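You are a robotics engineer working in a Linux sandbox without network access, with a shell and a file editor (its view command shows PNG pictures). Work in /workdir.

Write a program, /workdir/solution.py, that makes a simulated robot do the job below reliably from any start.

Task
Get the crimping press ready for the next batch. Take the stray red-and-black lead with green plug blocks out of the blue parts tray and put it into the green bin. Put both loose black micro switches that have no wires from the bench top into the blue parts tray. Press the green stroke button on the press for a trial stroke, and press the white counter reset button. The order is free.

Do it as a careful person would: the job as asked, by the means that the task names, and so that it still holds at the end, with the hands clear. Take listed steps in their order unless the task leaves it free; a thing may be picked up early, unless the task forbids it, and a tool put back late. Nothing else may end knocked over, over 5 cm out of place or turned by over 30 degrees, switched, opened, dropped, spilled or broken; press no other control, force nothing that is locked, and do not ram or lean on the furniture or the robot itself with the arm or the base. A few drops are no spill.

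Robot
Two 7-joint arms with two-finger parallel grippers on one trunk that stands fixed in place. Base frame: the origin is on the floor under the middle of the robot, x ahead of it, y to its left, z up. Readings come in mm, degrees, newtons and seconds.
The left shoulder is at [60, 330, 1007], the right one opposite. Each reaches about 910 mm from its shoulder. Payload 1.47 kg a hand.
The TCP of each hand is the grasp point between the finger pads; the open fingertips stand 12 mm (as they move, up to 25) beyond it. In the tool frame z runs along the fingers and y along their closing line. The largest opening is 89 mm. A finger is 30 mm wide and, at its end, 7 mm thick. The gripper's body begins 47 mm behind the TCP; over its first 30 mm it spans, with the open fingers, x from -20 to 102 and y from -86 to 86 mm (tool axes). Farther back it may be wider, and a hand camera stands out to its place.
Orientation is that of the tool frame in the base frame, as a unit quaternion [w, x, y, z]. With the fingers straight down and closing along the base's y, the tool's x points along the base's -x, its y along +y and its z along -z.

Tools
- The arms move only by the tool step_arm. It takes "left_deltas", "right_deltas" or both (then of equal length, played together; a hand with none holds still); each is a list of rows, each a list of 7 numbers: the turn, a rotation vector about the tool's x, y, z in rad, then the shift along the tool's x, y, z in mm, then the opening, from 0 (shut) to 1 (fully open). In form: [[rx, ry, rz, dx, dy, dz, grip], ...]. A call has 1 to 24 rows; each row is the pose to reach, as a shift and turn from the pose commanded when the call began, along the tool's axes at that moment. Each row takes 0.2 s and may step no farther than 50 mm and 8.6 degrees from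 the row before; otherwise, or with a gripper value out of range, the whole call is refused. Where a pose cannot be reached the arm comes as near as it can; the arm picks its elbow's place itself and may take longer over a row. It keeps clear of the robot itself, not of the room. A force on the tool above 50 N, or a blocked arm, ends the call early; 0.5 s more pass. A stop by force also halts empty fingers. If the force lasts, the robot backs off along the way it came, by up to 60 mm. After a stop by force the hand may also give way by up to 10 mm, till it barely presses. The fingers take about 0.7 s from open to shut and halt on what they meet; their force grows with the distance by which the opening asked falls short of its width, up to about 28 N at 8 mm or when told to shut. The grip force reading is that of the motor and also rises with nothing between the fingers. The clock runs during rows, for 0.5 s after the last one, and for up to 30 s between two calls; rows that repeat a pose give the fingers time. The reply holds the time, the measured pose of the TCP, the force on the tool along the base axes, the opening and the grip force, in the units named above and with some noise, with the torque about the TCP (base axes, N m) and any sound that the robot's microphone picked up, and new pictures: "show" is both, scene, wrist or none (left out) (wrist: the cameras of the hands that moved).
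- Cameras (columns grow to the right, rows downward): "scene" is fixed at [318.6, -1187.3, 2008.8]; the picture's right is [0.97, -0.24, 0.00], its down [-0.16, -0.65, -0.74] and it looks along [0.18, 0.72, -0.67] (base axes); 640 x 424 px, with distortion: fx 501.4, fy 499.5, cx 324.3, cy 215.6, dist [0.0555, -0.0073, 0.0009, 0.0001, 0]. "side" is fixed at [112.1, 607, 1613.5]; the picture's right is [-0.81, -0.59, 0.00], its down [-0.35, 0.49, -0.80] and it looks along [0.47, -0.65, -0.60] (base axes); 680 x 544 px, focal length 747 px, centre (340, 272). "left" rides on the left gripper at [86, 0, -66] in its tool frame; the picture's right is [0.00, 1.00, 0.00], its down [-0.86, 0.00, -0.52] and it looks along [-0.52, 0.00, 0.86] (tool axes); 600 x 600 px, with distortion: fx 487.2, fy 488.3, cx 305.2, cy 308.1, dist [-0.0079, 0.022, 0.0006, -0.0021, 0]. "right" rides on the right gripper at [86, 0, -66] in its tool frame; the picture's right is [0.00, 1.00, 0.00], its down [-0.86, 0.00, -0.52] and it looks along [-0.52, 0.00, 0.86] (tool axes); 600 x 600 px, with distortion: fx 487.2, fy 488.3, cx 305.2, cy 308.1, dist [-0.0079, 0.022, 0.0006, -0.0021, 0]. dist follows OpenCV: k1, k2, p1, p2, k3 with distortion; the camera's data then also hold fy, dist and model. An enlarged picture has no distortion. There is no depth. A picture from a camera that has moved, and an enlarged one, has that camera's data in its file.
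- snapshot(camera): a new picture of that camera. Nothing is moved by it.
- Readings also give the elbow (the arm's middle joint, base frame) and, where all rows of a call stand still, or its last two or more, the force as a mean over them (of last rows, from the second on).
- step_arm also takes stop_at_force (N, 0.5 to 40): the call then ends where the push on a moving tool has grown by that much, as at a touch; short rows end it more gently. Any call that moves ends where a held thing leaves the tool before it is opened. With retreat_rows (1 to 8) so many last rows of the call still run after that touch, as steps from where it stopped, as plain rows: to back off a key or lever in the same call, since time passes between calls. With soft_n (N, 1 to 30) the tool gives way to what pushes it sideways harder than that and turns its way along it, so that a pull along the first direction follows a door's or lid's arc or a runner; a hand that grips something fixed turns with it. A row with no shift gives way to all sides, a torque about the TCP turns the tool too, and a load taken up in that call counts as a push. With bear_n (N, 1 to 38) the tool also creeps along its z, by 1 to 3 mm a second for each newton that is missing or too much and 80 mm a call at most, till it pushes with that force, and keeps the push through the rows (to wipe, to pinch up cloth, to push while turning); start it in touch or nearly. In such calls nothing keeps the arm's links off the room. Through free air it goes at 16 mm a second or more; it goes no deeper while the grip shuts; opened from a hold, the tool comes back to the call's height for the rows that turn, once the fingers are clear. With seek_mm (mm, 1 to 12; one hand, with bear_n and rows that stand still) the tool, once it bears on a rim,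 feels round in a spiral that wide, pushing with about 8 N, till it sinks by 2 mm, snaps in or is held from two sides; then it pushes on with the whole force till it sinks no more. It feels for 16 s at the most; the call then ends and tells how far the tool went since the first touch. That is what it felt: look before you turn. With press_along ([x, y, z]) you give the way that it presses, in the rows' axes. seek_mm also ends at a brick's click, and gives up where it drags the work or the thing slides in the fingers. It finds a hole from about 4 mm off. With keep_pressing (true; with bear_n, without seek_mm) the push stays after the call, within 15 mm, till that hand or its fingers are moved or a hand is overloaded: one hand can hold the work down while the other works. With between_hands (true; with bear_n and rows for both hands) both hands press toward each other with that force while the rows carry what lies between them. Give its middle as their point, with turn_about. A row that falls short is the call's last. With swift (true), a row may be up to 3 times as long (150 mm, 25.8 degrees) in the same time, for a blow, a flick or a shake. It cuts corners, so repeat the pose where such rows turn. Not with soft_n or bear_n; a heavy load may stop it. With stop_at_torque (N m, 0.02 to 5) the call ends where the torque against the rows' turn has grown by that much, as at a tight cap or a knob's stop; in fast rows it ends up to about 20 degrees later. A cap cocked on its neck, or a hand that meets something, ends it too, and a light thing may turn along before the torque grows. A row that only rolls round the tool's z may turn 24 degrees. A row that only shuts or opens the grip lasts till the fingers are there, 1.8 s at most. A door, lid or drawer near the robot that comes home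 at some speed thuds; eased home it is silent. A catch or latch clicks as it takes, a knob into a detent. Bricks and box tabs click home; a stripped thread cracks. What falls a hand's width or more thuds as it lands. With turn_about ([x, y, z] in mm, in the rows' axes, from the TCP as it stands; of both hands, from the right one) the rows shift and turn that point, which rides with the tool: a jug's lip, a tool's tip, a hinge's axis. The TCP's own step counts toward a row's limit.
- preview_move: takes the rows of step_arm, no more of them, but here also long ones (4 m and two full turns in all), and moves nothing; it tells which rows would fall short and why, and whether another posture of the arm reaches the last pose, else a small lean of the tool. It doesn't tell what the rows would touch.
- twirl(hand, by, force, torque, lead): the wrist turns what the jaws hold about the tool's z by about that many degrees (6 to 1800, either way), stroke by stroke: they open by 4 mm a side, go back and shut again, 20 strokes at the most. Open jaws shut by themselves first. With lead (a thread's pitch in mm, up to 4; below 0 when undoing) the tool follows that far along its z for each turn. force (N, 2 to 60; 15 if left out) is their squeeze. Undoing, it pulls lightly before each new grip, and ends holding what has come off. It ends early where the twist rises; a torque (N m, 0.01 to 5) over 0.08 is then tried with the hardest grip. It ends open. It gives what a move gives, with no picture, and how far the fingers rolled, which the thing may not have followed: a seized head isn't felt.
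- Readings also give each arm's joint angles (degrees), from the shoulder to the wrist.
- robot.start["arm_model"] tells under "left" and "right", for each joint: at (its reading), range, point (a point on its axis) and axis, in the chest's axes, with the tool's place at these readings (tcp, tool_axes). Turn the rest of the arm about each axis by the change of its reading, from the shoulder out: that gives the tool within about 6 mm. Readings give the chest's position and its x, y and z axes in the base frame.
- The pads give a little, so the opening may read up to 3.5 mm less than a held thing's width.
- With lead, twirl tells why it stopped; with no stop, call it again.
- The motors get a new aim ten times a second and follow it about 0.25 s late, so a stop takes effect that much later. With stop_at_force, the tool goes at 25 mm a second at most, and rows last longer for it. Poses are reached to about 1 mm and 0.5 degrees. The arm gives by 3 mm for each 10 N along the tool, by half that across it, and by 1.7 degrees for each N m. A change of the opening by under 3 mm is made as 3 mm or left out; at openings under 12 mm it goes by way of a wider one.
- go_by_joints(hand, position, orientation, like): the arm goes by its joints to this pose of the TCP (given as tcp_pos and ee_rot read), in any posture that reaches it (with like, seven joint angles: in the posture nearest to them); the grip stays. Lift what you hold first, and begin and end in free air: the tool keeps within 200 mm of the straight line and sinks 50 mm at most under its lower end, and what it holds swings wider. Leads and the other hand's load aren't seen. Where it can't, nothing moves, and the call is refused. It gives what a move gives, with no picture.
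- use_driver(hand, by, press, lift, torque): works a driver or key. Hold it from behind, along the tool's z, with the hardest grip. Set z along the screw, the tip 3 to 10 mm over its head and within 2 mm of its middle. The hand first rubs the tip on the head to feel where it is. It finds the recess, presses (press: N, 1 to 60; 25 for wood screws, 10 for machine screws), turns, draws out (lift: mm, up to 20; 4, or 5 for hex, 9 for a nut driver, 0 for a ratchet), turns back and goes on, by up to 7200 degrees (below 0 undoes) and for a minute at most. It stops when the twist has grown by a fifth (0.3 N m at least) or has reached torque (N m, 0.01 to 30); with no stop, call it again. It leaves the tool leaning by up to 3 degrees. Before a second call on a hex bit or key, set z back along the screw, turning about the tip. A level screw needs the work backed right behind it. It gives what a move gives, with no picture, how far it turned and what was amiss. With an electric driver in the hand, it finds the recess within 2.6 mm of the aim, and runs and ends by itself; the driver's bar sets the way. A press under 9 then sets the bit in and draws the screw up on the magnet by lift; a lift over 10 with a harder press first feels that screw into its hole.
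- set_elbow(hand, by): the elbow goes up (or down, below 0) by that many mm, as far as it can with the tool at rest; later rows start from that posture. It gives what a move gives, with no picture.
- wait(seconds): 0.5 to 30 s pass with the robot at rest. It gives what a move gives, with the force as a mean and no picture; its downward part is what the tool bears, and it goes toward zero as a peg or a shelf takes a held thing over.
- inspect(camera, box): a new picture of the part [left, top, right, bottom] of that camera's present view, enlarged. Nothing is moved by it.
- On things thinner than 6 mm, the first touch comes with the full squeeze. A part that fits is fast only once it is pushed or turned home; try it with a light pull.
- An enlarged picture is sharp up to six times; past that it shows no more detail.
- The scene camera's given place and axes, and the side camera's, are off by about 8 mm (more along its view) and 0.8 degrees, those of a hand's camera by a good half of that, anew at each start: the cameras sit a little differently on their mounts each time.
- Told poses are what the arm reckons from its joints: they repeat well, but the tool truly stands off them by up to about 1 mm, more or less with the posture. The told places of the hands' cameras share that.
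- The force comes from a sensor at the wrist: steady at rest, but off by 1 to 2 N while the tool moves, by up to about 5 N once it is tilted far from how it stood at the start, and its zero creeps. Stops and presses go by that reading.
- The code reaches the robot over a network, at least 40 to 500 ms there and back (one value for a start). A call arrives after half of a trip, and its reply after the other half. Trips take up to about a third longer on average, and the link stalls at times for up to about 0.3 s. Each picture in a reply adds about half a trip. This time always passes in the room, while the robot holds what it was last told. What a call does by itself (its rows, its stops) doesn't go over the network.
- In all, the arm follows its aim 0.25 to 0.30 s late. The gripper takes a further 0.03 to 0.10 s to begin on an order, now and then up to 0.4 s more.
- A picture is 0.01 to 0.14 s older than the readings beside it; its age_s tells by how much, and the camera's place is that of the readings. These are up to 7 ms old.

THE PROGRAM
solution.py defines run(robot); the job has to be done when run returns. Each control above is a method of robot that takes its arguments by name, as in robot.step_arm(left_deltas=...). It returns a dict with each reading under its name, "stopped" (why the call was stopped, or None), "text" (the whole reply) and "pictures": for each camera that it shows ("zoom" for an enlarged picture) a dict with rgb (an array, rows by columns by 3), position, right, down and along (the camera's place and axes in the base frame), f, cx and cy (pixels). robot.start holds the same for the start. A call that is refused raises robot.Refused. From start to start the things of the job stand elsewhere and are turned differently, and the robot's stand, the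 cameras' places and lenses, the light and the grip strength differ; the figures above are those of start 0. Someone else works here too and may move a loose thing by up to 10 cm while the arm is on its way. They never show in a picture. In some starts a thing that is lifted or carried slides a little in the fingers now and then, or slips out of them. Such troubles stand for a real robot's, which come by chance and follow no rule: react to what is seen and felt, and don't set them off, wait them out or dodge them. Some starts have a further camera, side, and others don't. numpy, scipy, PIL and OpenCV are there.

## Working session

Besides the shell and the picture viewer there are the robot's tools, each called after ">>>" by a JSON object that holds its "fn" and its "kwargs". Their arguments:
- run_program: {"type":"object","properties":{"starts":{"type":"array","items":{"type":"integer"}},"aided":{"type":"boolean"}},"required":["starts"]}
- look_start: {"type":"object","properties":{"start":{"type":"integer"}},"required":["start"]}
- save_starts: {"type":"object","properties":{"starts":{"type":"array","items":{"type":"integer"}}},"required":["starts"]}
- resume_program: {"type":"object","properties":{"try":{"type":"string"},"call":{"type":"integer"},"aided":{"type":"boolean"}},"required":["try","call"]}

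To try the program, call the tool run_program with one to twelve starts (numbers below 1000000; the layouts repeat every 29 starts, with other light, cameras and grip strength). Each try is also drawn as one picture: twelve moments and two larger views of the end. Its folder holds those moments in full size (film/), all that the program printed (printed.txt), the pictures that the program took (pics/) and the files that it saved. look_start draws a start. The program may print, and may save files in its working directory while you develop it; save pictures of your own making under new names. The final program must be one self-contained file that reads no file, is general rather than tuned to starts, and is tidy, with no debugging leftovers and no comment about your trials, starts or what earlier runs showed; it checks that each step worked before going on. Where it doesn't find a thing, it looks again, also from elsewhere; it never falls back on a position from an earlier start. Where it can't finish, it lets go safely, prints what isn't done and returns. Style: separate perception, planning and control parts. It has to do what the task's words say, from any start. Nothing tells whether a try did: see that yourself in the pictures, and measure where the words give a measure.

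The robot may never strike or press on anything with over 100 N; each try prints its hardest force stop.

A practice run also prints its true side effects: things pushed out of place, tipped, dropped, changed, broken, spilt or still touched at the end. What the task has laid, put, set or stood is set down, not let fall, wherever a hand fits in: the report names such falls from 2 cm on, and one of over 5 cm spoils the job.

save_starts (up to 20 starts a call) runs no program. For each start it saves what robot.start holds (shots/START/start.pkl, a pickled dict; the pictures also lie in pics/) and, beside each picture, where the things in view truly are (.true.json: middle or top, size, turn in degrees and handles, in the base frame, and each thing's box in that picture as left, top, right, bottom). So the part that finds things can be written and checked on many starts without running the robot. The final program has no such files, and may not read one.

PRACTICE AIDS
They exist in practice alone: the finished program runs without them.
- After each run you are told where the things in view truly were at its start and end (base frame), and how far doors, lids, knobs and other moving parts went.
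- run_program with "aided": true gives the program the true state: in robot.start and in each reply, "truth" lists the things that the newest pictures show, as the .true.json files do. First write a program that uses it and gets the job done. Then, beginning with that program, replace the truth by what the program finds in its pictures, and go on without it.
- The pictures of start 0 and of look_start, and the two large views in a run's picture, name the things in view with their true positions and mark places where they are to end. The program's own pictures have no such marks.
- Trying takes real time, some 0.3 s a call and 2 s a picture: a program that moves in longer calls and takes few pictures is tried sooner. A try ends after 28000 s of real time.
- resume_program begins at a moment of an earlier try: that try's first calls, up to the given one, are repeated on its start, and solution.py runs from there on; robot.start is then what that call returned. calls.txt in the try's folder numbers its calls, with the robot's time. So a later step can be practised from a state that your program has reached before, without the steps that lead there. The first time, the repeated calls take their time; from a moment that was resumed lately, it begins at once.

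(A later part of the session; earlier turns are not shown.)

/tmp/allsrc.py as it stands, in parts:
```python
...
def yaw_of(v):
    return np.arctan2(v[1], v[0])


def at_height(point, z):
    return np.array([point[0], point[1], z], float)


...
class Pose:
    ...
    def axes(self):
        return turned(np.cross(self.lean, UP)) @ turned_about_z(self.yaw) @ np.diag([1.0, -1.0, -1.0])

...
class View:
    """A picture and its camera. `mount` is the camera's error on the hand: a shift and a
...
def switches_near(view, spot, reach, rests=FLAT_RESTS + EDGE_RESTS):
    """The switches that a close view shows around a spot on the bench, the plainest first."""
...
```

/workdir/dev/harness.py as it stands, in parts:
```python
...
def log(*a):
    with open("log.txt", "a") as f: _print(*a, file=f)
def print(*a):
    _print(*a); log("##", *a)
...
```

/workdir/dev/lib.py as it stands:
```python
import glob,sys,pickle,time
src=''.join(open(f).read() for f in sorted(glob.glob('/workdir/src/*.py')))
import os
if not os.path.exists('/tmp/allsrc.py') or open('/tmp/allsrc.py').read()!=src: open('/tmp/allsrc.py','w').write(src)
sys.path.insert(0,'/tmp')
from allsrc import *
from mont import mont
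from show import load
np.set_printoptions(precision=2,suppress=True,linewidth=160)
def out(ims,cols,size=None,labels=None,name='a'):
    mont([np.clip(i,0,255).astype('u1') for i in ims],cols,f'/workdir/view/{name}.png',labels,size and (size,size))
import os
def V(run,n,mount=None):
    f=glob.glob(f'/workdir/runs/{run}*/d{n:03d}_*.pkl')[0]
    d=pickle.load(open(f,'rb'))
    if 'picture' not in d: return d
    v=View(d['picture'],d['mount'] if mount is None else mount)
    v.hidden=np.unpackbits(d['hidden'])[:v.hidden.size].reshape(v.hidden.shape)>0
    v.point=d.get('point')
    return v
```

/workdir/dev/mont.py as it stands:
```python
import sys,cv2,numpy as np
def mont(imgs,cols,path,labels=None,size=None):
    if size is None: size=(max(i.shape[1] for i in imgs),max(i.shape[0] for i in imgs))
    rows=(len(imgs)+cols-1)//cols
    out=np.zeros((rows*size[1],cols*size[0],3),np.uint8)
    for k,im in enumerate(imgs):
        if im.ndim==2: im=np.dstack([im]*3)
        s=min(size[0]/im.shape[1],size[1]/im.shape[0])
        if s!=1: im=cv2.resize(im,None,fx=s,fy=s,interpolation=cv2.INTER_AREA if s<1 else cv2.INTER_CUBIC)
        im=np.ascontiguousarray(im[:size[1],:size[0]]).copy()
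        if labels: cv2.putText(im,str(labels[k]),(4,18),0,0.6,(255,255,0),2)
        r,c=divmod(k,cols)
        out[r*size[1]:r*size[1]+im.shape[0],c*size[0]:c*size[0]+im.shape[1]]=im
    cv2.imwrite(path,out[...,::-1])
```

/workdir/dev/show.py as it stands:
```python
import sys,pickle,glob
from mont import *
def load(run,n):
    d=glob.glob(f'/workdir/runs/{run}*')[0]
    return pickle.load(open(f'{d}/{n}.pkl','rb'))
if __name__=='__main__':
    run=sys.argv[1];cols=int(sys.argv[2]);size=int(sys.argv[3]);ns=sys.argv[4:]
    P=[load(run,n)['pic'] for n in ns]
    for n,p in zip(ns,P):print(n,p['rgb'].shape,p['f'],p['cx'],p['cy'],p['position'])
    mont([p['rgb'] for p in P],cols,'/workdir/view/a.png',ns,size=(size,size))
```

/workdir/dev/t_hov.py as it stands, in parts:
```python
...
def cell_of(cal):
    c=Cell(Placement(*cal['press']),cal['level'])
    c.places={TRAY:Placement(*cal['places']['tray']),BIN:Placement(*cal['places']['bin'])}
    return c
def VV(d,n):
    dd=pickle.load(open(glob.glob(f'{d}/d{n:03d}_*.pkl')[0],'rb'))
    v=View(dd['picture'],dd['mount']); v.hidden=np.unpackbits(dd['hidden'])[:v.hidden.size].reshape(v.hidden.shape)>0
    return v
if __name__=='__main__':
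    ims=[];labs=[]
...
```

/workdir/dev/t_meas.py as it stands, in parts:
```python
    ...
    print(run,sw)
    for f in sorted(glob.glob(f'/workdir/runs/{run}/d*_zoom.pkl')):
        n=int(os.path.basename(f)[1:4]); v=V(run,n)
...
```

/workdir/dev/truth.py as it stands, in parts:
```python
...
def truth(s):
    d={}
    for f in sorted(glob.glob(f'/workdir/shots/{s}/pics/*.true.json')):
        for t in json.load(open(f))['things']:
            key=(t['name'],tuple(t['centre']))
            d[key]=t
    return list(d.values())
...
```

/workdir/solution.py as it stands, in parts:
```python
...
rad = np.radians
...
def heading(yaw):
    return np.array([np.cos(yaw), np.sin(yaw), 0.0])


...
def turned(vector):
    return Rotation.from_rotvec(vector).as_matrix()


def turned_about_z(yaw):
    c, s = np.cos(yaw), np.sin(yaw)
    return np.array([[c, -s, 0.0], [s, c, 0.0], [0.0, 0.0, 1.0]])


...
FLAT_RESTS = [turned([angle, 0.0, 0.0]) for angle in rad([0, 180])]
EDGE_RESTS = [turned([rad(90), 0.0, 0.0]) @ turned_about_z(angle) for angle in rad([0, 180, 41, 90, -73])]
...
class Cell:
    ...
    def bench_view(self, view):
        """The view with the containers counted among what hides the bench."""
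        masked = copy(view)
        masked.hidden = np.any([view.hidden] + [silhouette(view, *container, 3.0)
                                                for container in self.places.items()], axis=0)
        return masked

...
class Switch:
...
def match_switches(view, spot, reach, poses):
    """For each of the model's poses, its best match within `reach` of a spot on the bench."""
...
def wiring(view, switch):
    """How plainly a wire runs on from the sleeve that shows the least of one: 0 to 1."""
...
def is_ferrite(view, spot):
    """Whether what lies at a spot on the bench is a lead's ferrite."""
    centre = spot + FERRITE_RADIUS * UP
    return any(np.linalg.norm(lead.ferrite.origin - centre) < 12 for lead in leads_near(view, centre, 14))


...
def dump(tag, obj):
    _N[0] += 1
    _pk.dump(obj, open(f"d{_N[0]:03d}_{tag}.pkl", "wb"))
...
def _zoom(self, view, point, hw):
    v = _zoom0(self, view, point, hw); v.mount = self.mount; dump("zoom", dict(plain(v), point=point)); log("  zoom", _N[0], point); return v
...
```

>>> {"fn": "run_program", "kwargs": {"starts": [225,2,8,14], "aided": true}}

```text
start 225: the program ran to its end; ended at 874 s after 390 calls; force stops 0; side effects: none; picture: runs/022_start225/film.png
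truly, at the start (base frame, mm): ferrite of the front lead middle [726.0, -14.0, 822.0], turned -75.0 degrees; parts bin middle [545.0, -435.0, 812.0], turned -112.0 degrees; spare micro switch middle [492.0, -53.0, 753.0], turned -26.0 degrees; parts tray middle [753.0, 10.0, 790.0], turned -79.0 degrees; spare micro switch middle [428.0, -205.0, 753.0], turned 66.0 degrees; stroke button middle [610.0, 248.0, 1128.0], slid to -0.0 (shut 0.0, open 4.0); counter reset button middle [610.0, 298.0, 1128.0], slid to -0.0 (shut 0.0, open 4.0); press power switch middle [606.0, 349.0, 1128.0], turned to 90.0 degrees (shut 0.0, open 90.0); terminal reel middle [569.0, 350.0, 1500.0], turned to 0.0 degrees (shut -190.0, open 360.0); press ram middle [619.0, 287.0, 944.0], slid to 0.0 (shut 0.0, open 30.0)
truly, at the end (base frame, mm): ferrite of the front lead middle [726.0, -14.0, 822.0], turned -75.0 degrees; parts bin middle [545.0, -435.0, 812.0], turned -112.0 degrees; spare micro switch middle [418.0, -144.0, 20.0], turned -161.0 degrees; parts tray middle [753.0, 10.0, 790.0], turned -79.0 degrees; spare micro switch middle [712.0, -85.0, 818.0], turned 65.0 degrees; stroke button middle [610.0, 248.0, 1128.0], slid to -0.0 (shut 0.0, open 4.0); counter reset button middle [610.0, 298.0, 1128.0], slid to -0.0 (shut 0.0, open 4.0); press power switch middle [606.0, 349.0, 1128.0], turned to 90.0 degrees (shut 0.0, open 90.0); terminal reel middle [569.0, 350.0, 1500.0], turned to 0.0 degrees (shut -190.0, open 360.0); press ram middle [619.0, 287.0, 944.0], slid to 0.0 (shut 0.0, open 30.0)
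truly, parts that move: stroke button slides from 0 (shut) to 4 (open) mm: -0 at the start, -0 to -0 on the way, -0 at the end; counter reset button slides from 0 (shut) to 4 (open) mm: -0 at the start, -0 to -0 on the way, -0 at the end; press power switch turns from 0 (shut) to 90 (open) degrees: 90 at the start, 90 to 90 on the way, 90 at the end; terminal reel turns from -190 (shut) to 360 (open) degrees: 0 at the start, 0 to 0 on the way, 0 at the end; press ram slides from 0 (shut) to 30 (open) mm: 0 at the start, 0 to 0 on the way, 0 at the end; sixteenth switch lever turns from 0 (shut) to 16 (open) degrees: -0 at the start, -0 to -0 on the way, -0 at the end; ninth switch lever turns from 0 (shut) to 16 (open) degrees: -0 at the start, -0 to -0 on the way, -0 at the end; seventh switch lever turns from 0 (shut) to 16 (open) degrees: -0 at the start, -0 to -0 on the way, -0 at the end
FOUND [493.  -53.5 750.4] y-26 up[0. 0. 1.] s0.73 w0.00 TRUE {'centre': [500.0, 9.0, 753.0], 'yaw': -90.0, 'tilt': 180, 'foot_top_z': [750.0, 757.0]}
DROP 1 [477.5   0.8  99. ]
switch: it slipped out of the fingers
FOUND [437.   -0.3 750.4] y10 up[0. 0. 1.] s0.70 w0.00 TRUE {'centre': [497.0, 68.0, 753.0], 'yaw': -115.0, 'tilt': 180, 'foot_top_z': [750.0, 757.0]}
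DROP 2 [585.  -78.8 104.9]
switch: it slipped out of the fingers
FOUND [547.  -98.1 750.4] y84 up[0. 0. 1.] s0.76 w0.01 TRUE {'centre': [566.0, -4.0, 753.0], 'yaw': -81.0, 'tilt': 180, 'foot_top_z': [750.0, 757.0]}
DROP 3 [458.9 -86.2  86.9]
switch: it slipped out of the fingers
EMPTY None TRUE {'centre': [418.0, -144.0, 20.0], 'yaw': -161.0, 'tilt': 8, 'foot_top_z': [15.0, 26.0]}
switch: no loose switch was found
EMPTY None TRUE {'centre': [418.0, -144.0, 20.0], 'yaw': -161.0, 'tilt': 8, 'foot_top_z': [15.0, 26.0]}
Not done _Done()

start 2: the program ran to its end; ended at 965 s after 415 calls; force stops 0; side effects: spare switch was dropped, not set down; spare micro switch was let fall 8 cm into its place; picture: runs/022_start2/film.png
truly, at the start (base frame, mm): ferrite of the front lead middle [724.0, -115.0, 822.0], turned -72.0 degrees; parts bin middle [463.0, -450.0, 812.0], turned -179.0 degrees; spare micro switch middle [487.0, -184.0, 753.0], turned 56.0 degrees; parts tray middle [755.0, -89.0, 790.0], turned -78.0 degrees; spare micro switch middle [689.0, -408.0, 753.0], turned -33.0 degrees; stroke button middle [610.0, 148.0, 1128.0], slid to -0.0 (shut 0.0, open 4.0); counter reset button middle [610.0, 198.0, 1128.0], slid to -0.0 (shut 0.0, open 4.0); press power switch middle [606.0, 249.0, 1128.0], turned to 90.0 degrees (shut 0.0, open 90.0); terminal reel middle [569.0, 250.0, 1500.0], turned to 0.0 degrees (shut -190.0, open 360.0)
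truly, at the end (base frame, mm): ferrite of the front lead middle [724.0, -115.0, 822.0], turned -72.0 degrees; parts bin middle [463.0, -450.0, 812.0], turned -179.0 degrees; spare micro switch middle [529.0, -218.0, 758.0], turned -131.0 degrees; parts tray middle [755.0, -89.0, 790.0], turned -78.0 degrees; spare micro switch middle [742.0, -177.0, 818.0], turned -32.0 degrees; stroke button middle [610.0, 148.0, 1128.0], slid to -0.0 (shut 0.0, open 4.0); counter reset button middle [610.0, 198.0, 1128.0], slid to -0.0 (shut 0.0, open 4.0); press power switch middle [606.0, 249.0, 1128.0], turned to 90.0 degrees (shut 0.0, open 90.0); tenth switch lever middle [451.0, -181.0, 753.0], turned to -0.0 degrees (shut 0.0, open 16.0); micro switch middle [453.0, -167.0, 755.0], turned -98.0 degrees; terminal reel middle [569.0, 250.0, 1500.0], turned to 0.0 degrees (shut -190.0, open 360.0); first switch lever middle [523.0, -217.0, 753.0], turned to -0.0 degrees (shut 0.0, open 16.0); micro switch middle [516.0, -205.0, 753.0], turned -60.0 degrees
truly, parts that move: stroke button slides from 0 (shut) to 4 (open) mm: -0 at the start, -0 to -0 on the way, -0 at the end; counter reset button slides from 0 (shut) to 4 (open) mm: -0 at the start, -0 to -0 on the way, -0 at the end; press power switch turns from 0 (shut) to 90 (open) degrees: 90 at the start, 90 to 90 on the way, 90 at the end; terminal reel turns from -190 (shut) to 360 (open) degrees: 0 at the start, 0 to 0 on the way, 0 at the end; press ram slides from 0 (shut) to 30 (open) mm: 0 at the start, 0 to 0 on the way, 0 at the end; sixteenth switch lever turns from 0 (shut) to 16 (open) degrees: -0 at the start, -0 to -0 on the way, -0 at the end; ninth switch lever turns from 0 (shut) to 16 (open) degrees: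 -0 at the start, -0 to -0 on the way, -0 at the end; seventh switch lever turns from 0 (shut) to 16 (open) degrees: -0 at the start, -0 to -0 on the way, -0 at the end
FOUND [ 488.5 -184.   751.1] y56 up[0. 0. 1.] s0.77 w0.01 TRUE {'centre': [500.0, -91.0, 753.0], 'yaw': -90.0, 'tilt': 180, 'foot_top_z': [750.0, 757.0]}
DROP 1 [ 535.  -157.    96.7]
switch: it slipped out of the fingers
FOUND [ 489.5 -167.4  751.1] y-32 up[0. 0. 1.] s0.74 w0.00 TRUE {'centre': [533.0, -82.0, 755.0], 'yaw': -88.0, 'tilt': 173, 'foot_top_z': [750.0, 760.0]}
switch: it slipped out of the fingers
FOUND [ 490.9 -206.4  751.2] y100 up[ 0.  0. -1.] s0.76 w0.00 TRUE {'centre': [531.0, -82.0, 754.0], 'yaw': -90.0, 'tilt': 174, 'foot_top_z': [750.0, 759.0]}
DROP 3 [ 561.3 -173.1  113.2]
switch: it slipped out of the fingers
EMPTY None TRUE {'centre': [529.0, -218.0, 758.0], 'yaw': -131.0, 'tilt': 23, 'foot_top_z': [749.0, 767.0]}
switch: no loose switch was found
EMPTY None TRUE {'centre': [529.0, -218.0, 758.0], 'yaw': -131.0, 'tilt': 23, 'foot_top_z': [749.0, 767.0]}
Not done _Done()

start 8: the program ran to its end; ended at 657 s after 289 calls; force stops 0; side effects: spare switch on the floor; picture: runs/022_start8/film.png
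truly, at the start (base frame, mm): ferrite of the front lead middle [669.0, -19.0, 822.0], turned -73.0 degrees; parts bin middle [452.0, -551.0, 812.0], turned -59.0 degrees; spare micro switch middle [425.0, -103.0, 753.0], turned -26.0 degrees; parts tray middle [705.0, 11.0, 790.0], turned -78.0 degrees; spare micro switch middle [431.0, 3.0, 760.0], turned -114.0 degrees; stroke button middle [560.0, 248.0, 1128.0], slid to -0.0 (shut 0.0, open 4.0); counter reset button middle [560.0, 298.0, 1128.0], slid to -0.0 (shut 0.0, open 4.0); press power switch middle [556.0, 349.0, 1128.0], turned to 90.0 degrees (shut 0.0, open 90.0); terminal reel middle [519.0, 350.0, 1500.0], turned to 0.0 degrees (shut -190.0, open 360.0); press ram middle [569.0, 287.0, 944.0], slid to 0.0 (shut 0.0, open 30.0)
truly, at the end (base frame, mm): ferrite of the front lead middle [668.0, -18.0, 822.0], turned -73.0 degrees; parts bin middle [452.0, -551.0, 812.0], turned -59.0 degrees; spare micro switch middle [684.0, -50.0, 824.0], turned -32.0 degrees; parts tray middle [705.0, 11.0, 790.0], turned -78.0 degrees; spare micro switch middle [-61.0, 551.0, 3.0], turned -3.0 degrees; stroke button middle [560.0, 248.0, 1128.0], slid to -0.0 (shut 0.0, open 4.0); counter reset button middle [560.0, 298.0, 1128.0], slid to -0.0 (shut 0.0, open 4.0); press power switch middle [556.0, 349.0, 1128.0], turned to 90.0 degrees (shut 0.0, open 90.0); terminal reel middle [519.0, 350.0, 1500.0], turned to 0.0 degrees (shut -190.0, open 360.0); press ram middle [569.0, 287.0, 944.0], slid to 0.0 (shut 0.0, open 30.0); check sheet middle [646.0, 465.0, 951.0], turned -92.0 degrees
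truly, parts that move: stroke button slides from 0 (shut) to 4 (open) mm: -0 at the start, -0 to -0 on the way, -0 at the end; counter reset button slides from 0 (shut) to 4 (open) mm: -0 at the start, -0 to -0 on the way, -0 at the end; press power switch turns from 0 (shut) to 90 (open) degrees: 90 at the start, 90 to 90 on the way, 90 at the end; terminal reel turns from -190 (shut) to 360 (open) degrees: 0 at the start, 0 to 0 on the way, 0 at the end; press ram slides from 0 (shut) to 30 (open) mm: 0 at the start, 0 to 0 on the way, 0 at the end; ninth switch lever turns from 0 (shut) to 16 (open) degrees: -0 at the start, -0 to -0 on the way, -0 at the end; seventh switch lever turns from 0 (shut) to 16 (open) degrees: -0 at the start, -0 to -0 on the way, -0 at the end; eighth switch lever turns from 0 (shut) to 16 (open) degrees: -0 at the start, -0 to -0 on the way, -0 at the end
FOUND [429.7   1.3 764.6] y-114 up[ 0. -1.  0.] s0.51 w0.30 TRUE {'centre': [415.0, -56.0, 754.0], 'yaw': -76.0, 'tilt': 6, 'foot_top_z': [750.0, 759.0]}
DROP 1 [428.3  59.2 118.4]
switch: it slipped out of the fingers
EMPTY None TRUE {'centre': [-61.0, 551.0, 3.0], 'yaw': -3.0, 'tilt': 0, 'foot_top_z': [0.0, 7.0]}
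switch: no loose switch was found
EMPTY None TRUE {'centre': [-61.0, 551.0, 3.0], 'yaw': -3.0, 'tilt': 0, 'foot_top_z': [0.0, 7.0]}
Not done _Done()

start 14: the program ran to its end; ended at 723 s after 333 calls; force stops 0; side effects: none; picture: runs/022_start14/film.png
truly, at the start (base frame, mm): ferrite of the front lead middle [724.0, -69.0, 822.0], turned -71.0 degrees; parts bin middle [527.0, -433.0, 812.0], turned -31.0 degrees; spare micro switch middle [545.0, -259.0, 753.0], turned 16.0 degrees; parts tray middle [755.0, -39.0, 790.0], turned -78.0 degrees; spare micro switch middle [424.0, -93.0, 753.0], turned 26.0 degrees; stroke button middle [610.0, 198.0, 1128.0], slid to -0.0 (shut 0.0, open 4.0); counter reset button middle [610.0, 248.0, 1128.0], slid to -0.0 (shut 0.0, open 4.0); press power switch middle [606.0, 299.0, 1128.0], turned to 90.0 degrees (shut 0.0, open 90.0); terminal reel middle [569.0, 300.0, 1500.0], turned to 0.0 degrees (shut -190.0, open 360.0); press ram middle [619.0, 237.0, 944.0], slid to 0.0 (shut 0.0, open 30.0)
truly, at the end (base frame, mm): ferrite of the front lead middle [724.0, -69.0, 822.0], turned -71.0 degrees; parts bin middle [527.0, -433.0, 812.0], turned -31.0 degrees; spare micro switch middle [715.0, -135.0, 818.0], turned 124.0 degrees; parts tray middle [755.0, -39.0, 790.0], turned -78.0 degrees; spare micro switch middle [690.0, -25.0, 818.0], turned 26.0 degrees; stroke button middle [610.0, 198.0, 1128.0], slid to -0.0 (shut 0.0, open 4.0); counter reset button middle [610.0, 248.0, 1128.0], slid to -0.0 (shut 0.0, open 4.0); press power switch middle [606.0, 299.0, 1128.0], turned to 90.0 degrees (shut 0.0, open 90.0); terminal reel middle [569.0, 300.0, 1500.0], turned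 to 0.0 degrees (shut -190.0, open 360.0)
truly, parts that move: stroke button slides from 0 (shut) to 4 (open) mm: -0 at the start, -0 to -0 on the way, -0 at the end; counter reset button slides from 0 (shut) to 4 (open) mm: -0 at the start, -0 to -0 on the way, -0 at the end; press power switch turns from 0 (shut) to 90 (open) degrees: 90 at the start, 90 to 90 on the way, 90 at the end; terminal reel turns from -190 (shut) to 360 (open) degrees: 0 at the start, 0 to 0 on the way, 0 at the end; press ram slides from 0 (shut) to 30 (open) mm: 0 at the start, 0 to 0 on the way, 0 at the end; sixteenth switch lever turns from 0 (shut) to 16 (open) degrees: -0 at the start, -0 to -0 on the way, -0 at the end; ninth switch lever turns from 0 (shut) to 16 (open) degrees: -0 at the start, -0 to -0 on the way, -0 at the end; fourteenth switch lever turns from 0 (shut) to 16 (open) degrees: -0 at the start, -0 to -0 on the way, -0 at the end
FOUND [ 547.6 -258.7  756. ] y16 up[0. 0. 1.] s0.76 w0.01 TRUE {'centre': [518.0, -156.0, 753.0], 'yaw': -60.0, 'tilt': 0, 'foot_top_z': [750.0, 757.0]}
DROP 1 [ 601.2 -198.7  112.5]
switch: it slipped out of the fingers
FOUND [ 575.6 -150.9  756.1] y20 up[ 0.  0. -1.] s0.78 w0.00 TRUE {'centre': [564.0, -54.0, 753.0], 'yaw': -81.0, 'tilt': 180, 'foot_top_z': [750.0, 757.0]}
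DROP 2 [ 603.4 -189.8  115.3]
switch: it slipped out of the fingers
FOUND [ 579.2 -216.1  756.1] y-80 up[ 0.  0. -1.] s0.76 w0.01 TRUE {'centre': [564.0, -54.0, 753.0], 'yaw': -81.0, 'tilt': 180, 'foot_top_z': [750.0, 757.0]}
DROP 3 [ 562.6 -230.9   95.8]
switch: it slipped out of the fingers
FOUND [ 562.2 -228.1  756.1] y-156 up[ 0.  0. -1.] s0.71 w0.08 TRUE {'centre': [518.0, -156.0, 753.0], 'yaw': -60.0, 'tilt': 0, 'foot_top_z': [750.0, 757.0]}
DROP 4 [ 533.2 -187.1   98.2]
switch: it slipped out of the fingers
FOUND [ 498.4 -210.5  756.1] y100 up[ 0.  0. -1.] s0.74 w0.05 TRUE {'centre': [524.0, -31.0, 755.0], 'yaw': -97.0, 'tilt': 178, 'foot_top_z': [751.0, 759.0]}
DROP 5 [ 579.  -217.8   90.7]
switch: it slipped out of the fingers
FOUND [ 579.6 -217.7  756.1] y124 up[ 0.  0. -1.] s0.73 w0.01 TRUE {'centre': [564.0, -54.0, 753.0], 'yaw': -81.0, 'tilt': 180, 'foot_top_z': [750.0, 757.0]}
```

```bash
cd /workdir/dev; grep -n "lostzoom" ../runs/022_start2/log.txt; cat t_hov.py | head -20; cat > t_lost.py <<'EOF'
from lib import *
import re
run=sys.argv[1]; P=np.array(eval(sys.argv[2]),float)
cal=pickle.load(open(sorted(glob.glob(f'/workdir/runs/{run}/d*_cal.pkl'))[0],'rb')); level=cal['level']; print(level)
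ns=[int(m) for m in re.findall(r'lostzoom (\d+)',open(f'/workdir/runs/{run}/log.txt').read())]
ims=[];lab=[]
for n in ns:
    v=V(run+'/',n) if False else None
    d=pickle.load(open(glob.glob(f'/workdir/runs/{run}/d{n:03d}_*.pkl')[0],'rb')); v=View(d['picture'],d['mount'])
    r=switches_near(v,at_height(P,level),20)
    print(n,[(s.centre.round(1),round(np.degrees(yaw_of(s.axes[:,0]))),s.axes[2].round(1),round(s.likeness,2),round(s.wiring,2)) for s in r])
    ims.append(v.rgb);lab.append(str(n))
out(ims,2,500,lab)
EOF
python t_lost.py 022_start2 "[529,-218,758]"
```

```text
534:> lostzoom 190
538:> lostzoom 192
542:> lostzoom 194
546:> lostzoom 196
from lib import *
import re
def cases(runs):
    for d in sorted(sum([glob.glob(f'/workdir/runs/{r}*') for r in runs],[])):
        if not os.path.exists(d+'/log.txt'): continue
        L=open(d+'/log.txt').read().split('\n')
        cals=sorted(glob.glob(d+'/d*_cal.pkl'))
        last=None
        for i,l in enumerate(L):
            if l.startswith('  look'): last=int(l.split()[1])
            if l.startswith('> switch_again'):
                cal=[c for c in cals if int(os.path.basename(c)[1:4])<last][-1]
                yield d,last,pickle.load(open(cal,'rb')),l
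def cell_of(cal):
    c=Cell(Placement(*cal['press']),cal['level'])
    c.places={TRAY:Placement(*cal['places']['tray']),BIN:Placement(*cal['places']['bin'])}
    return c
def VV(d,n):
    dd=pickle.load(open(glob.glob(f'{d}/d{n:03d}_*.pkl')[0],'rb'))
    v=View(dd['picture'],dd['mount']); v.hidden=np.unpackbits(dd['hidden'])[:v.hidden.size].reshape(v.hidden.shape)>0
747.9387702736982
190 [(array([ 517.8, -209.6,  751.1]), -60, array([0., 0., 1.]), 0.48, 0.9), (array([ 529.4, -223.2,  751.1]), -126, array([0., 0., 1.]), 0.42, 0.06)]
192 [(array([ 518.2, -210. ,  751.1]), -60, array([0., 0., 1.]), 0.55, 0.94), (array([ 527.8, -223.2,  751.1]), -122, array([0., 0., 1.]), 0.49, 0.2)]
194 [(array([ 527.8, -221.2,  751.1]), -124, array([0., 0., 1.]), 0.52, 0.01), (array([ 518.6, -210.4,  751.1]), -60, array([0., 0., 1.]), 0.46, 0.93), (array([ 536.2, -214.4,  759.3]), -32, array([0.7, 0.8, 0. ]), 0.37, 0.23)]
196 [(array([ 528.6, -219.6,  751.1]), -128, array([0., 0., 1.]), 0.52, 0.01), (array([ 518.6, -210.4,  751.1]), -60, array([0., 0., 1.]), 0.46, 0.96)]
```

View /workdir/view/a.png

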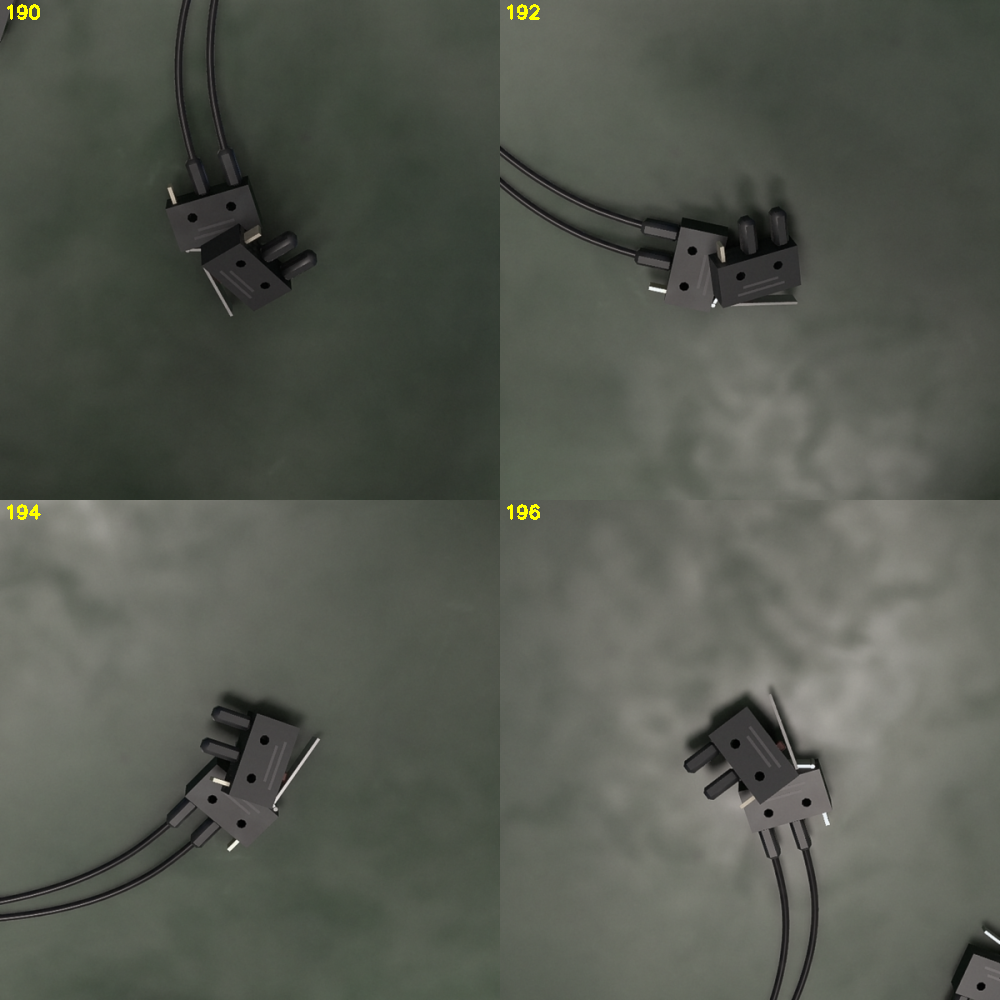

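```bash
cd /workdir/dev; awk 'NR>330' ../runs/022_start2/log.txt | grep -E "^##|switches_near.*\[ ?5(2|3)[0-9]\.[0-9 ]+ -2[12][0-9]|busy" | cut -c1-330
```

```text
## EMPTY None TRUE {'centre': [529.0, -218.0, 758.0], 'yaw': -131.0, 'tilt': 23, 'foot_top_z': [749.0, 767.0]}
## switch: no loose switch was found
> busy_spots 3.5s [[ 452.5 -170.6  747.9]; [ 518.5 -208.6  747.9]; [ 528.5 -218.6  747.9]; [465.5  33.4 747.9]; [425.5  22.4 747.9]; [ 408.5 -327.6  747.9]]28
> switches_near 3.2s [[ 529.3 -220.6  751.1] y-128 up[0. 0. 1.] s0.54 w0.01; [ 518.5 -210.6  751.1] y-60 up[0. 0. 1.] s0.51 w0.96]2
> switches_near 1.4s [[ 529.3 -223.   751.1] y-126 up[0. 0. 1.] s0.43 w0.05]1
> switches_near 2.0s [[ 528.5 -219.8  751.1] y-128 up[0. 0. 1.] s0.52 w0.01; [ 518.5 -210.6  751.1] y-60 up[0. 0. 1.] s0.47 w0.96; [ 540.1 -220.2  758.1] y58 up[ 0. -1.  0.] s0.34 w0.01]3
> switches_near 1.3s [[ 528.9 -222.6  751.1] y-128 up[0. 0. 1.] s0.42 w0.03]1
## EMPTY None TRUE {'centre': [529.0, -218.0, 758.0], 'yaw': -131.0, 'tilt': 23, 'foot_top_z': [749.0, 767.0]}
## Not done _Done()
```

```bash
cd /workdir; cp solution.py /tmp/x9_solution.py; cp backup/021/solution.py solution.py; cd dev; cat truth.py; cat > t_lean.py <<'EOF'
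from lib import *
from t_hov import VV, cell_of
import re
LEANS=[turned(t*heading(w)) for t in rad([12,24]) for w in rad(np.arange(0,360,45))]
TURNS=[turned_about_z(y) for y in rad(np.arange(-8,9,2))]
def best_of(view,switch,level,reach,turns):
    return max(match_switches(view,at_height(switch.centre,level),reach,[t@switch.axes for t in turns]),key=lambda m:m.likeness)
def both(view,spot,reach):
    poses=[turned_about_z(yaw)@rest for rest in FLAT_RESTS+EDGE_RESTS for yaw in rad(np.arange(0,360,6))]
    found=[]
    for rough in sorted(match_switches(view,spot,reach,poses),key=lambda m:-m.likeness):
        if rough.likeness>0.33 and all(np.linalg.norm((rough.centre-o[0].centre)[:2])>11 for o in found):
            up=best_of(view,rough,spot[2],2.0,TURNS)
            le=best_of(view,best_of(view,up,spot[2],4.0,LEANS),spot[2],2.0,TURNS)
            found.append([replace(s,wiring=wiring(view,s)) for s in (up,le)]+[is_ferrite(view,at_height(up.centre,spot[2]))])
    return found
if __name__=='__main__':
    res=[]
    for d in sorted(sum([glob.glob(f'/workdir/runs/{r}*') for r in sys.argv[2:]],[])):
        if not os.path.exists(d+'/log.txt'): continue
        cals=sorted(glob.glob(d+'/d*_cal.pkl'))
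        for f in sorted(glob.glob(d+'/d*_zoom.pkl')):
            n=int(os.path.basename(f)[1:4]); c=[c for c in cals if int(os.path.basename(c)[1:4])<n]
            if not c: continue
            cal=pickle.load(open(c[-1],'rb'))
            if len(cal['places'])<2: continue
            p=pickle.load(open(f,'rb'))['point']
            v=cell_of(cal).bench_view(VV(d,n))
            res.append((os.path.basename(d),n,p,[[(s.centre,s.axes,s.likeness,s.wiring) for s in r[:2]]+[r[2]] for r in both(v,p,20)]))
        pickle.dump(res,open(sys.argv[1],'wb'))
EOF
for r in 007 008 012 017 019 020 022; do echo $r $(ls ../runs/$r*/d*_zoom.pkl 2>/dev/null | wc -l); done
(OMP_NUM_THREADS=1 nohup python t_lean.py /tmp/lean_a.pkl 022 > /tmp/lean_a.log 2>&1 &) ; (OMP_NUM_THREADS=1 nohup python t_lean.py /tmp/lean_b.pkl 020 017 012 008 > /tmp/lean_b.log 2>&1 &); sleep 500; cat /tmp/lean_?.log; pgrep -af t_lean
```

```text
import json,glob,pickle,os
def truth(s):
    d={}
    for f in sorted(glob.glob(f'/workdir/shots/{s}/pics/*.true.json')):
        for t in json.load(open(f))['things']:
            key=(t['name'],tuple(t['centre']))
            d[key]=t
    return list(d.values())
def start(s):
    return pickle.load(open(f'/workdir/shots/{s}/start.pkl','rb'))
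if __name__=='__main__':
    for s in sorted(int(x) for x in os.listdir('/workdir/shots')):
        st=start(s)
        print('---',s,list(st['pictures']),st['left_tcp_pos'],st['right_tcp_pos'],st['chest position'])
        for t in sorted(truth(s),key=lambda t:t['name']):
            if t['name'] in('terminal reel','press ram'):continue
            print('   ',t['name'],t['centre'],t.get('size',''),t.get('yaw',''),t.get('tilt',''),t.get('axis',''),t.get('now',''))
007 178
008 72
012 359
017 41
019 163
020 51
022 259
```

```bash
cd /workdir; md5sum solution.py backup/021/solution.py; cat /tmp/lean_?.log; pgrep -af t_lean; ls -la /tmp/lean_*.pkl; diff <(cat src/*.py) backup/021/solution.py
```

```text
1b996207e1688c8b4f4b397f2d28ab9a  solution.py
1b996207e1688c8b4f4b397f2d28ab9a  backup/021/solution.py
-rw-r--r-- 1 agent agent 108865 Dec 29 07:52 /tmp/lean_a.pkl
-rw-r--r-- 1 agent agent  59634 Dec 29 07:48 /tmp/lean_b.pkl
197d196
< BARE_TERMINAL = (-7.8, -8.0, 0.0)
202c201
<     (BARE_TERMINAL, (4.1, 0.9, 3.5), 0.0, 255),
---
>     ((-7.8, -8.0, 0.0), (4.1, 0.9, 3.5), 0.0, 255),
204,206c203
< # It rests on either face, or on edge: on either end, a corner and a sleeve, both sleeves, or the lever.
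< FLAT_RESTS = [turned([angle, 0.0, 0.0]) for angle in rad([0, 180])]
< EDGE_RESTS = [turned([rad(90), 0.0, 0.0]) @ turned_about_z(angle) for angle in rad([0, 180, 41, 90, -73])]
---
> SWITCH_RESTS = [turned([angle, 0.0, 0.0]) for angle in rad([0, 180, 90, -90])]
742c739
<     def stands_on_edge(self):
---
>     def stands_on_end(self):
746,750d742
<     def yaw(self):
<         """Of a level line along the two faces by which it is best held."""
<         return yaw_of(np.cross(UP, self.axes[:, 2 if self.stands_on_edge else 1]))
< 
<     @property
756,757c748,749
<         """Behind the raised sleeves of one that stands on edge, other wires may pass for its own."""
<         return self.likeness > 0.44 and (self.is_bare or self.stands_on_edge)
---
>         """Behind the raised sleeves of one that stands on end, other wires may pass for its own."""
>         return self.likeness > 0.44 and (self.is_bare or self.stands_on_end)
775,776c767
<     return max(np.abs(axes[2] @ turned_about_z(yaw)) @ size / 2 - axes[2] @ middle
<                for middle, size, yaw, _ in SWITCH_PARTS if middle is not BARE_TERMINAL)
---
>     return np.abs(axes[2]) @ SWITCH_BODY / 2
815c806
< def switches_near(view, spot, reach, rests=FLAT_RESTS + EDGE_RESTS):
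---
> def switches_near(view, spot, reach, rests=SWITCH_RESTS):
871c862
<         for other in switches_near(view, at_height(switch.centre, level), 38, FLAT_RESTS):
---
>         for other in switches_near(view, at_height(switch.centre, level), 38, SWITCH_RESTS[:2]):
1203,1204c1194,1195
<     points, options = switch.points, []
<     crowding = 0.2 if switch.stands_on_edge else 1.0      # on edge, it rises above the clutter
---
>     lever_yaw, points, options = yaw_of(switch.axes[:, 0]), switch.points, []
>     crowding = 0.2 if switch.stands_on_end else 1.0      # on end, it rises above the clutter
1206c1197
<         yaw = switch.yaw + turn
---
>         yaw = lever_yaw + turn
```

```bash
cd /workdir
cat > dev/t_lean2.py <<'EOF'
from lib import *
from truth import truth
import collections
def true_loose(run):
    s=int(run.split('start')[1].split('_')[0])%29
    return np.array([t['centre'] for t in truth(s) if t['name']=='spare micro switch'])
def kind(ax):
    ups=[r[2] for r in FLAT_RESTS+EDGE_RESTS]
    return ['flat','flat','end','end','corner','sleeves','lever'][int(np.argmax([u@ax[2] for u in ups]))]
rows=[]
for f in sys.argv[1:]:
    for run,n,p,found in pickle.load(open(f,'rb')):
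        T=true_loose(run)
        for up,le,fer in found:
            up,le=Switch(*up),Switch(*le)
            rows.append((run,n,up,le,fer,len(T) and np.linalg.norm((T-up.centre)[:,:2],axis=1).min()<10))
print(len(rows))
g=np.array([r[3].likeness-r[2].likeness for r in rows if r[5]]); print('true gain',np.percentile(g,[5,50,90,99,100]))
g=np.array([r[3].likeness-r[2].likeness for r in rows if not r[5]]); print('other gain',np.percentile(g,[5,50,90,99,100]))
for run,n,up,le,fer,true in rows:
    lean=le.likeness>up.likeness+0.06; s=le if lean else up
    if s.may_be_loose and not fer and (not true or lean) and (lean or kind(up.axes) not in('flat',) or '022' not in run):
        print(run,n,up.centre.round(),kind(up.axes),f'{up.likeness:.2f} w{up.wiring:.2f} -> {le.likeness:.2f} w{le.wiring:.2f}','LEAN' if lean else '','TRUE' if true else '')
EOF
sleep 560; pgrep -af t_lean.py
```

```text
(no output)
```

```bash
cd /workdir/dev; pgrep -af t_lean.py; cat /tmp/lean_?.log; timeout 200 python t_lean2.py /tmp/lean_a.pkl /tmp/lean_b.pkl | head -120
```

```text
919
true gain [-0.13 -0.07 -0.02  0.11  0.15]
other gain [-0.1  -0.01  0.09  0.21  0.25]
022_start14 84 [ 466. -128.  763.] end 0.35 w0.91 -> 0.49 w0.90 LEAN 
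022_start14 100 [ 588. -210.  763.] end 0.41 w0.01 -> 0.49 w0.01 LEAN 
022_start2 38 [ 459. -179.  758.] end 0.40 w0.88 -> 0.49 w0.91 LEAN 
022_start2 59 [ 501. -202.  758.] end 0.41 w0.01 -> 0.54 w0.01 LEAN 
022_start2 79 [ 530. -223.  751.] flat 0.41 w0.07 -> 0.56 w0.05 LEAN 
022_start2 80 [ 530. -223.  751.] flat 0.41 w0.06 -> 0.55 w0.06 LEAN 
022_start2 99 [470. -72. 759.] corner 0.46 w0.70 -> 0.45 w0.67  
022_start2 106 [510. -40. 759.] corner 0.28 w0.87 -> 0.52 w0.86 LEAN 
022_start2 115 [ 752. -538.  759.] corner 0.47 w0.76 -> 0.36 w0.82  
022_start2 130 [ 529. -221.  751.] flat 0.54 w0.01 -> 0.66 w0.01 LEAN 
022_start2 132 [ 529. -223.  751.] flat 0.43 w0.05 -> 0.60 w0.06 LEAN 
022_start2 134 [ 528. -220.  751.] flat 0.52 w0.01 -> 0.69 w0.01 LEAN 
022_start2 136 [ 529. -223.  751.] flat 0.42 w0.03 -> 0.61 w0.06 LEAN 
022_start2 143 [533.  -3. 759.] corner 0.46 w0.78 -> 0.42 w0.53  
022_start2 143 [534.  13. 763.] sleeves 0.37 w0.69 -> 0.45 w0.97 LEAN 
022_start2 150 [575. -88. 763.] sleeves 0.41 w0.11 -> 0.47 w0.98 LEAN 
022_start2 156 [497. -49. 763.] sleeves 0.41 w0.06 -> 0.58 w0.77 LEAN 
022_start2 157 [ 558. -101.  759.] corner 0.51 w0.19 -> 0.49 w0.02  
022_start2 161 [497. -49. 763.] sleeves 0.39 w0.14 -> 0.64 w0.79 LEAN 
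022_start2 161 [510. -74. 758.] end 0.38 w0.87 -> 0.56 w0.85 LEAN 
022_start2 162 [497. -49. 763.] sleeves 0.38 w0.14 -> 0.62 w0.80 LEAN 
022_start2 167 [513. -55. 759.] corner 0.46 w0.87 -> 0.42 w0.59  
022_start2 167 [502. -22. 759.] corner 0.35 w0.90 -> 0.48 w0.92 LEAN 
022_start2 177 [ 733. -424.  763.] sleeves 0.47 w0.95 -> 0.55 w0.54 LEAN 
022_start2 183 [ 716. -564.  757.] lever 0.46 w0.96 -> 0.40 w0.15  
022_start2 187 [ 747. -564.  763.] sleeves 0.37 w0.01 -> 0.50 w0.03 LEAN 
022_start2 190 [ 529. -223.  751.] flat 0.42 w0.06 -> 0.58 w0.06 LEAN 
022_start2 192 [ 528. -223.  751.] flat 0.49 w0.20 -> 0.57 w0.21 LEAN 
022_start2 194 [ 528. -221.  751.] flat 0.52 w0.01 -> 0.62 w0.00 LEAN 
022_start2 196 [ 529. -220.  751.] flat 0.52 w0.01 -> 0.69 w0.01 LEAN 
022_start225 40 [457. -79. 757.] end 0.38 w0.93 -> 0.56 w0.96 LEAN 
022_start225 136 [561.   2. 759.] corner 0.53 w0.00 -> 0.46 w0.00  
022_start225 136 [576.   9. 762.] sleeves 0.41 w0.01 -> 0.50 w0.98 LEAN 
022_start225 141 [476.  42. 762.] sleeves 0.45 w0.86 -> 0.40 w0.86  
022_start225 145 [562.   2. 759.] corner 0.55 w0.15 -> 0.47 w0.23  
022_start225 145 [555.  38. 759.] corner 0.37 w0.91 -> 0.48 w0.94 LEAN 
022_start225 152 [497.  48. 762.] sleeves 0.35 w0.01 -> 0.49 w0.59 LEAN 
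022_start225 153 [499.  51. 762.] sleeves 0.34 w0.10 -> 0.55 w0.60 LEAN 
022_start225 164 [ 734. -324.  762.] sleeves 0.50 w0.58 -> 0.55 w0.77  
022_start225 170 [ 716. -464.  756.] lever 0.48 w0.83 -> 0.55 w0.93 LEAN 
022_start225 174 [ 747. -464.  762.] sleeves 0.41 w0.02 -> 0.52 w0.00 LEAN 
022_start8 54 [391.  57. 765.] end 0.36 w0.94 -> 0.45 w0.94 LEAN 
022_start8 64 [508.  20. 765.] end 0.56 w0.95 -> 0.60 w0.95  
022_start8 71 [511.   2. 766.] corner 0.52 w0.00 -> 0.52 w0.00  
022_start8 90 [ 744. -468.  769.] sleeves 0.43 w0.02 -> 0.52 w0.02 LEAN 
022_start8 91 [ 667. -462.  765.] end 0.49 w0.95 -> 0.47 w0.62  
022_start8 95 [ 699. -460.  766.] corner 0.52 w0.01 -> 0.42 w0.01  
022_start8 114 [506.  20. 765.] end 0.46 w0.95 -> 0.60 w0.93 LEAN 
022_start8 116 [510.  17. 765.] end 0.53 w0.89 -> 0.60 w0.92 LEAN 
022_start8 116 [512.   2. 766.] corner 0.46 w0.00 -> 0.55 w0.20 LEAN 
022_start8 130 [409. 132. 766.] corner 0.34 w0.17 -> 0.46 w0.02 LEAN 
008_start61 24 [ 550. -345.  768.] end 0.38 w0.04 -> 0.49 w0.05 LEAN 
008_start71 24 [ 545. -481.  760.] end 0.36 w0.00 -> 0.49 w0.00 LEAN 
012_start119 32 [ 549. -344.  762.] end 0.37 w0.02 -> 0.50 w0.03 LEAN TRUE
012_start129 24 [ 546. -481.  761.] end 0.37 w0.00 -> 0.49 w0.00 LEAN 
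012_start132 67 [546. 161. 768.] sleeves 0.37 w0.08 -> 0.45 w0.69 LEAN 
012_start132 69 [557. 163. 763.] end 0.49 w0.82 -> 0.43 w0.81  
012_start132 69 [556. 175. 763.] end 0.44 w0.21 -> 0.43 w0.53  
012_start132 87 [ 737. -314.  765.] corner 0.44 w0.31 -> 0.39 w0.03  
012_start132 117 [560. 157. 765.] corner 0.41 w0.39 -> 0.50 w0.86 LEAN 
012_start132 118 [501. 200. 768.] sleeves 0.32 w0.23 -> 0.49 w0.34 LEAN 
012_start132 139 [ 747. -305.  765.] corner 0.45 w0.55 -> 0.36 w0.40  
012_start132 158 [509. 245. 768.] sleeves 0.30 w0.80 -> 0.47 w0.83 LEAN 
012_start132 160 [560. 166. 763.] end 0.48 w0.83 -> 0.54 w0.82 LEAN 
012_start132 160 [559. 176. 763.] end 0.39 w0.03 -> 0.46 w0.02 LEAN 
012_start132 166 [561. 152. 765.] corner 0.49 w0.18 -> 0.50 w0.01  
012_start132 171 [511. 177. 763.] end 0.38 w0.85 -> 0.55 w0.82 LEAN 
012_start132 172 [498. 202. 768.] sleeves 0.38 w0.53 -> 0.54 w0.42 LEAN 
012_start132 186 [ 733. -173.  768.] sleeves 0.46 w0.81 -> 0.54 w0.47 LEAN 
012_start132 191 [ 747. -314.  768.] sleeves 0.50 w0.04 -> 0.52 w0.03  
012_start132 192 [ 715. -314.  762.] lever 0.49 w0.73 -> 0.50 w0.79  
012_start132 193 [ 793. -319.  768.] sleeves 0.38 w0.07 -> 0.49 w0.54 LEAN 
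012_start132 213 [559. 158. 768.] sleeves 0.46 w0.80 -> 0.50 w0.90  
012_start132 234 [ 737. -314.  765.] corner 0.44 w0.40 -> 0.35 w0.42  
012_start132 236 [ 737. -314.  765.] corner 0.45 w0.31 -> 0.36 w0.37  
012_start132 286 [ 750. -286.  765.] corner 0.49 w0.74 -> 0.35 w0.81  
012_start132 311 [563. 173. 768.] sleeves 0.35 w0.13 -> 0.45 w0.00 LEAN 
012_start132 313 [577. 156. 768.] sleeves 0.33 w0.03 -> 0.50 w0.53 LEAN 
012_start132 314 [560. 157. 765.] corner 0.41 w0.48 -> 0.51 w0.84 LEAN 
012_start132 315 [502. 200. 768.] sleeves 0.31 w0.21 -> 0.50 w0.58 LEAN 
012_start132 329 [ 750. -286.  765.] corner 0.48 w0.74 -> 0.35 w0.80  
012_start132 351 [559. 165. 763.] end 0.47 w0.89 -> 0.55 w0.77 LEAN 
012_start132 351 [559. 176. 763.] end 0.39 w0.02 -> 0.46 w0.02 LEAN 
012_start132 357 [562. 151. 765.] corner 0.48 w0.10 -> 0.47 w0.17  
012_start132 358 [502. 201. 768.] sleeves 0.37 w0.46 -> 0.47 w0.80 LEAN 
012_start132 360 [502. 201. 768.] sleeves 0.37 w0.50 -> 0.47 w0.67 LEAN 
012_start132 374 [ 733. -173.  768.] sleeves 0.47 w0.88 -> 0.55 w0.49 LEAN 
012_start132 379 [ 718. -314.  762.] lever 0.50 w0.69 -> 0.53 w0.91  
012_start132 380 [ 748. -315.  768.] sleeves 0.51 w0.05 -> 0.52 w0.03  
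012_start132 381 [ 794. -320.  768.] sleeves 0.38 w0.04 -> 0.50 w0.47 LEAN 
012_start132 402 [559. 167. 763.] end 0.48 w0.91 -> 0.56 w0.87 LEAN 
012_start132 402 [557. 178. 763.] end 0.37 w0.06 -> 0.51 w0.06 LEAN 
012_start132 405 [483. 199. 768.] sleeves 0.45 w0.92 -> 0.47 w0.81  
012_start132 413 [ 737. -313.  765.] corner 0.44 w0.29 -> 0.40 w0.04  
012_start132 428 [443. 289. 768.] sleeves 0.36 w0.11 -> 0.44 w0.21 LEAN 
012_start132 457 [ 750. -286.  765.] corner 0.49 w0.86 -> 0.35 w0.90  
012_start132 468 [448.  75. 763.] end 0.35 w0.94 -> 0.48 w0.96 LEAN 
012_start132 477 [560. 165. 763.] end 0.47 w0.91 -> 0.53 w0.88 LEAN 
012_start132 477 [559. 176. 763.] end 0.39 w0.10 -> 0.47 w0.02 LEAN 
012_start132 488 [558. 165. 763.] end 0.47 w0.84 -> 0.47 w0.82  
012_start132 495 [ 733. -172.  768.] sleeves 0.45 w0.90 -> 0.54 w0.46 LEAN 
012_start132 500 [ 795. -318.  768.] sleeves 0.48 w0.04 -> 0.53 w0.05  
012_start132 501 [ 718. -313.  762.] lever 0.51 w0.93 -> 0.53 w0.92  
012_start132 502 [ 748. -314.  768.] sleeves 0.53 w0.03 -> 0.52 w0.26  
012_start132 520 [558. 157. 768.] sleeves 0.46 w0.82 -> 0.51 w0.82  
012_start132 526 [557. 164. 763.] end 0.47 w0.79 -> 0.45 w0.87  
012_start132 530 [474. 182. 768.] sleeves 0.40 w0.83 -> 0.48 w0.49 LEAN 
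012_start132 534 [486. 200. 768.] sleeves 0.44 w0.23 -> 0.48 w0.33  
012_start132 543 [ 737. -314.  765.] corner 0.46 w0.36 -> 0.39 w0.02  
012_start132 544 [ 737. -314.  765.] corner 0.45 w0.36 -> 0.39 w0.03  
012_start132 545 [ 737. -314.  765.] corner 0.45 w0.31 -> 0.40 w0.03  
012_start132 588 [ 750. -286.  765.] corner 0.46 w0.74 -> 0.36 w0.93  
012_start139 32 [ 441. -163.  761.] sleeves 0.36 w0.04 -> 0.59 w0.93 LEAN 
012_start140 30 [ 622. -307.  762.] end 0.43 w0.04 -> 0.53 w0.03 LEAN 
012_start141 31 [ 661. -322.  761.] sleeves 0.36 w0.03 -> 0.49 w0.34 LEAN 
017_start152 24 [ 508. -152.  763.] sleeves 0.33 w0.88 -> 0.48 w0.98 LEAN TRUE
```

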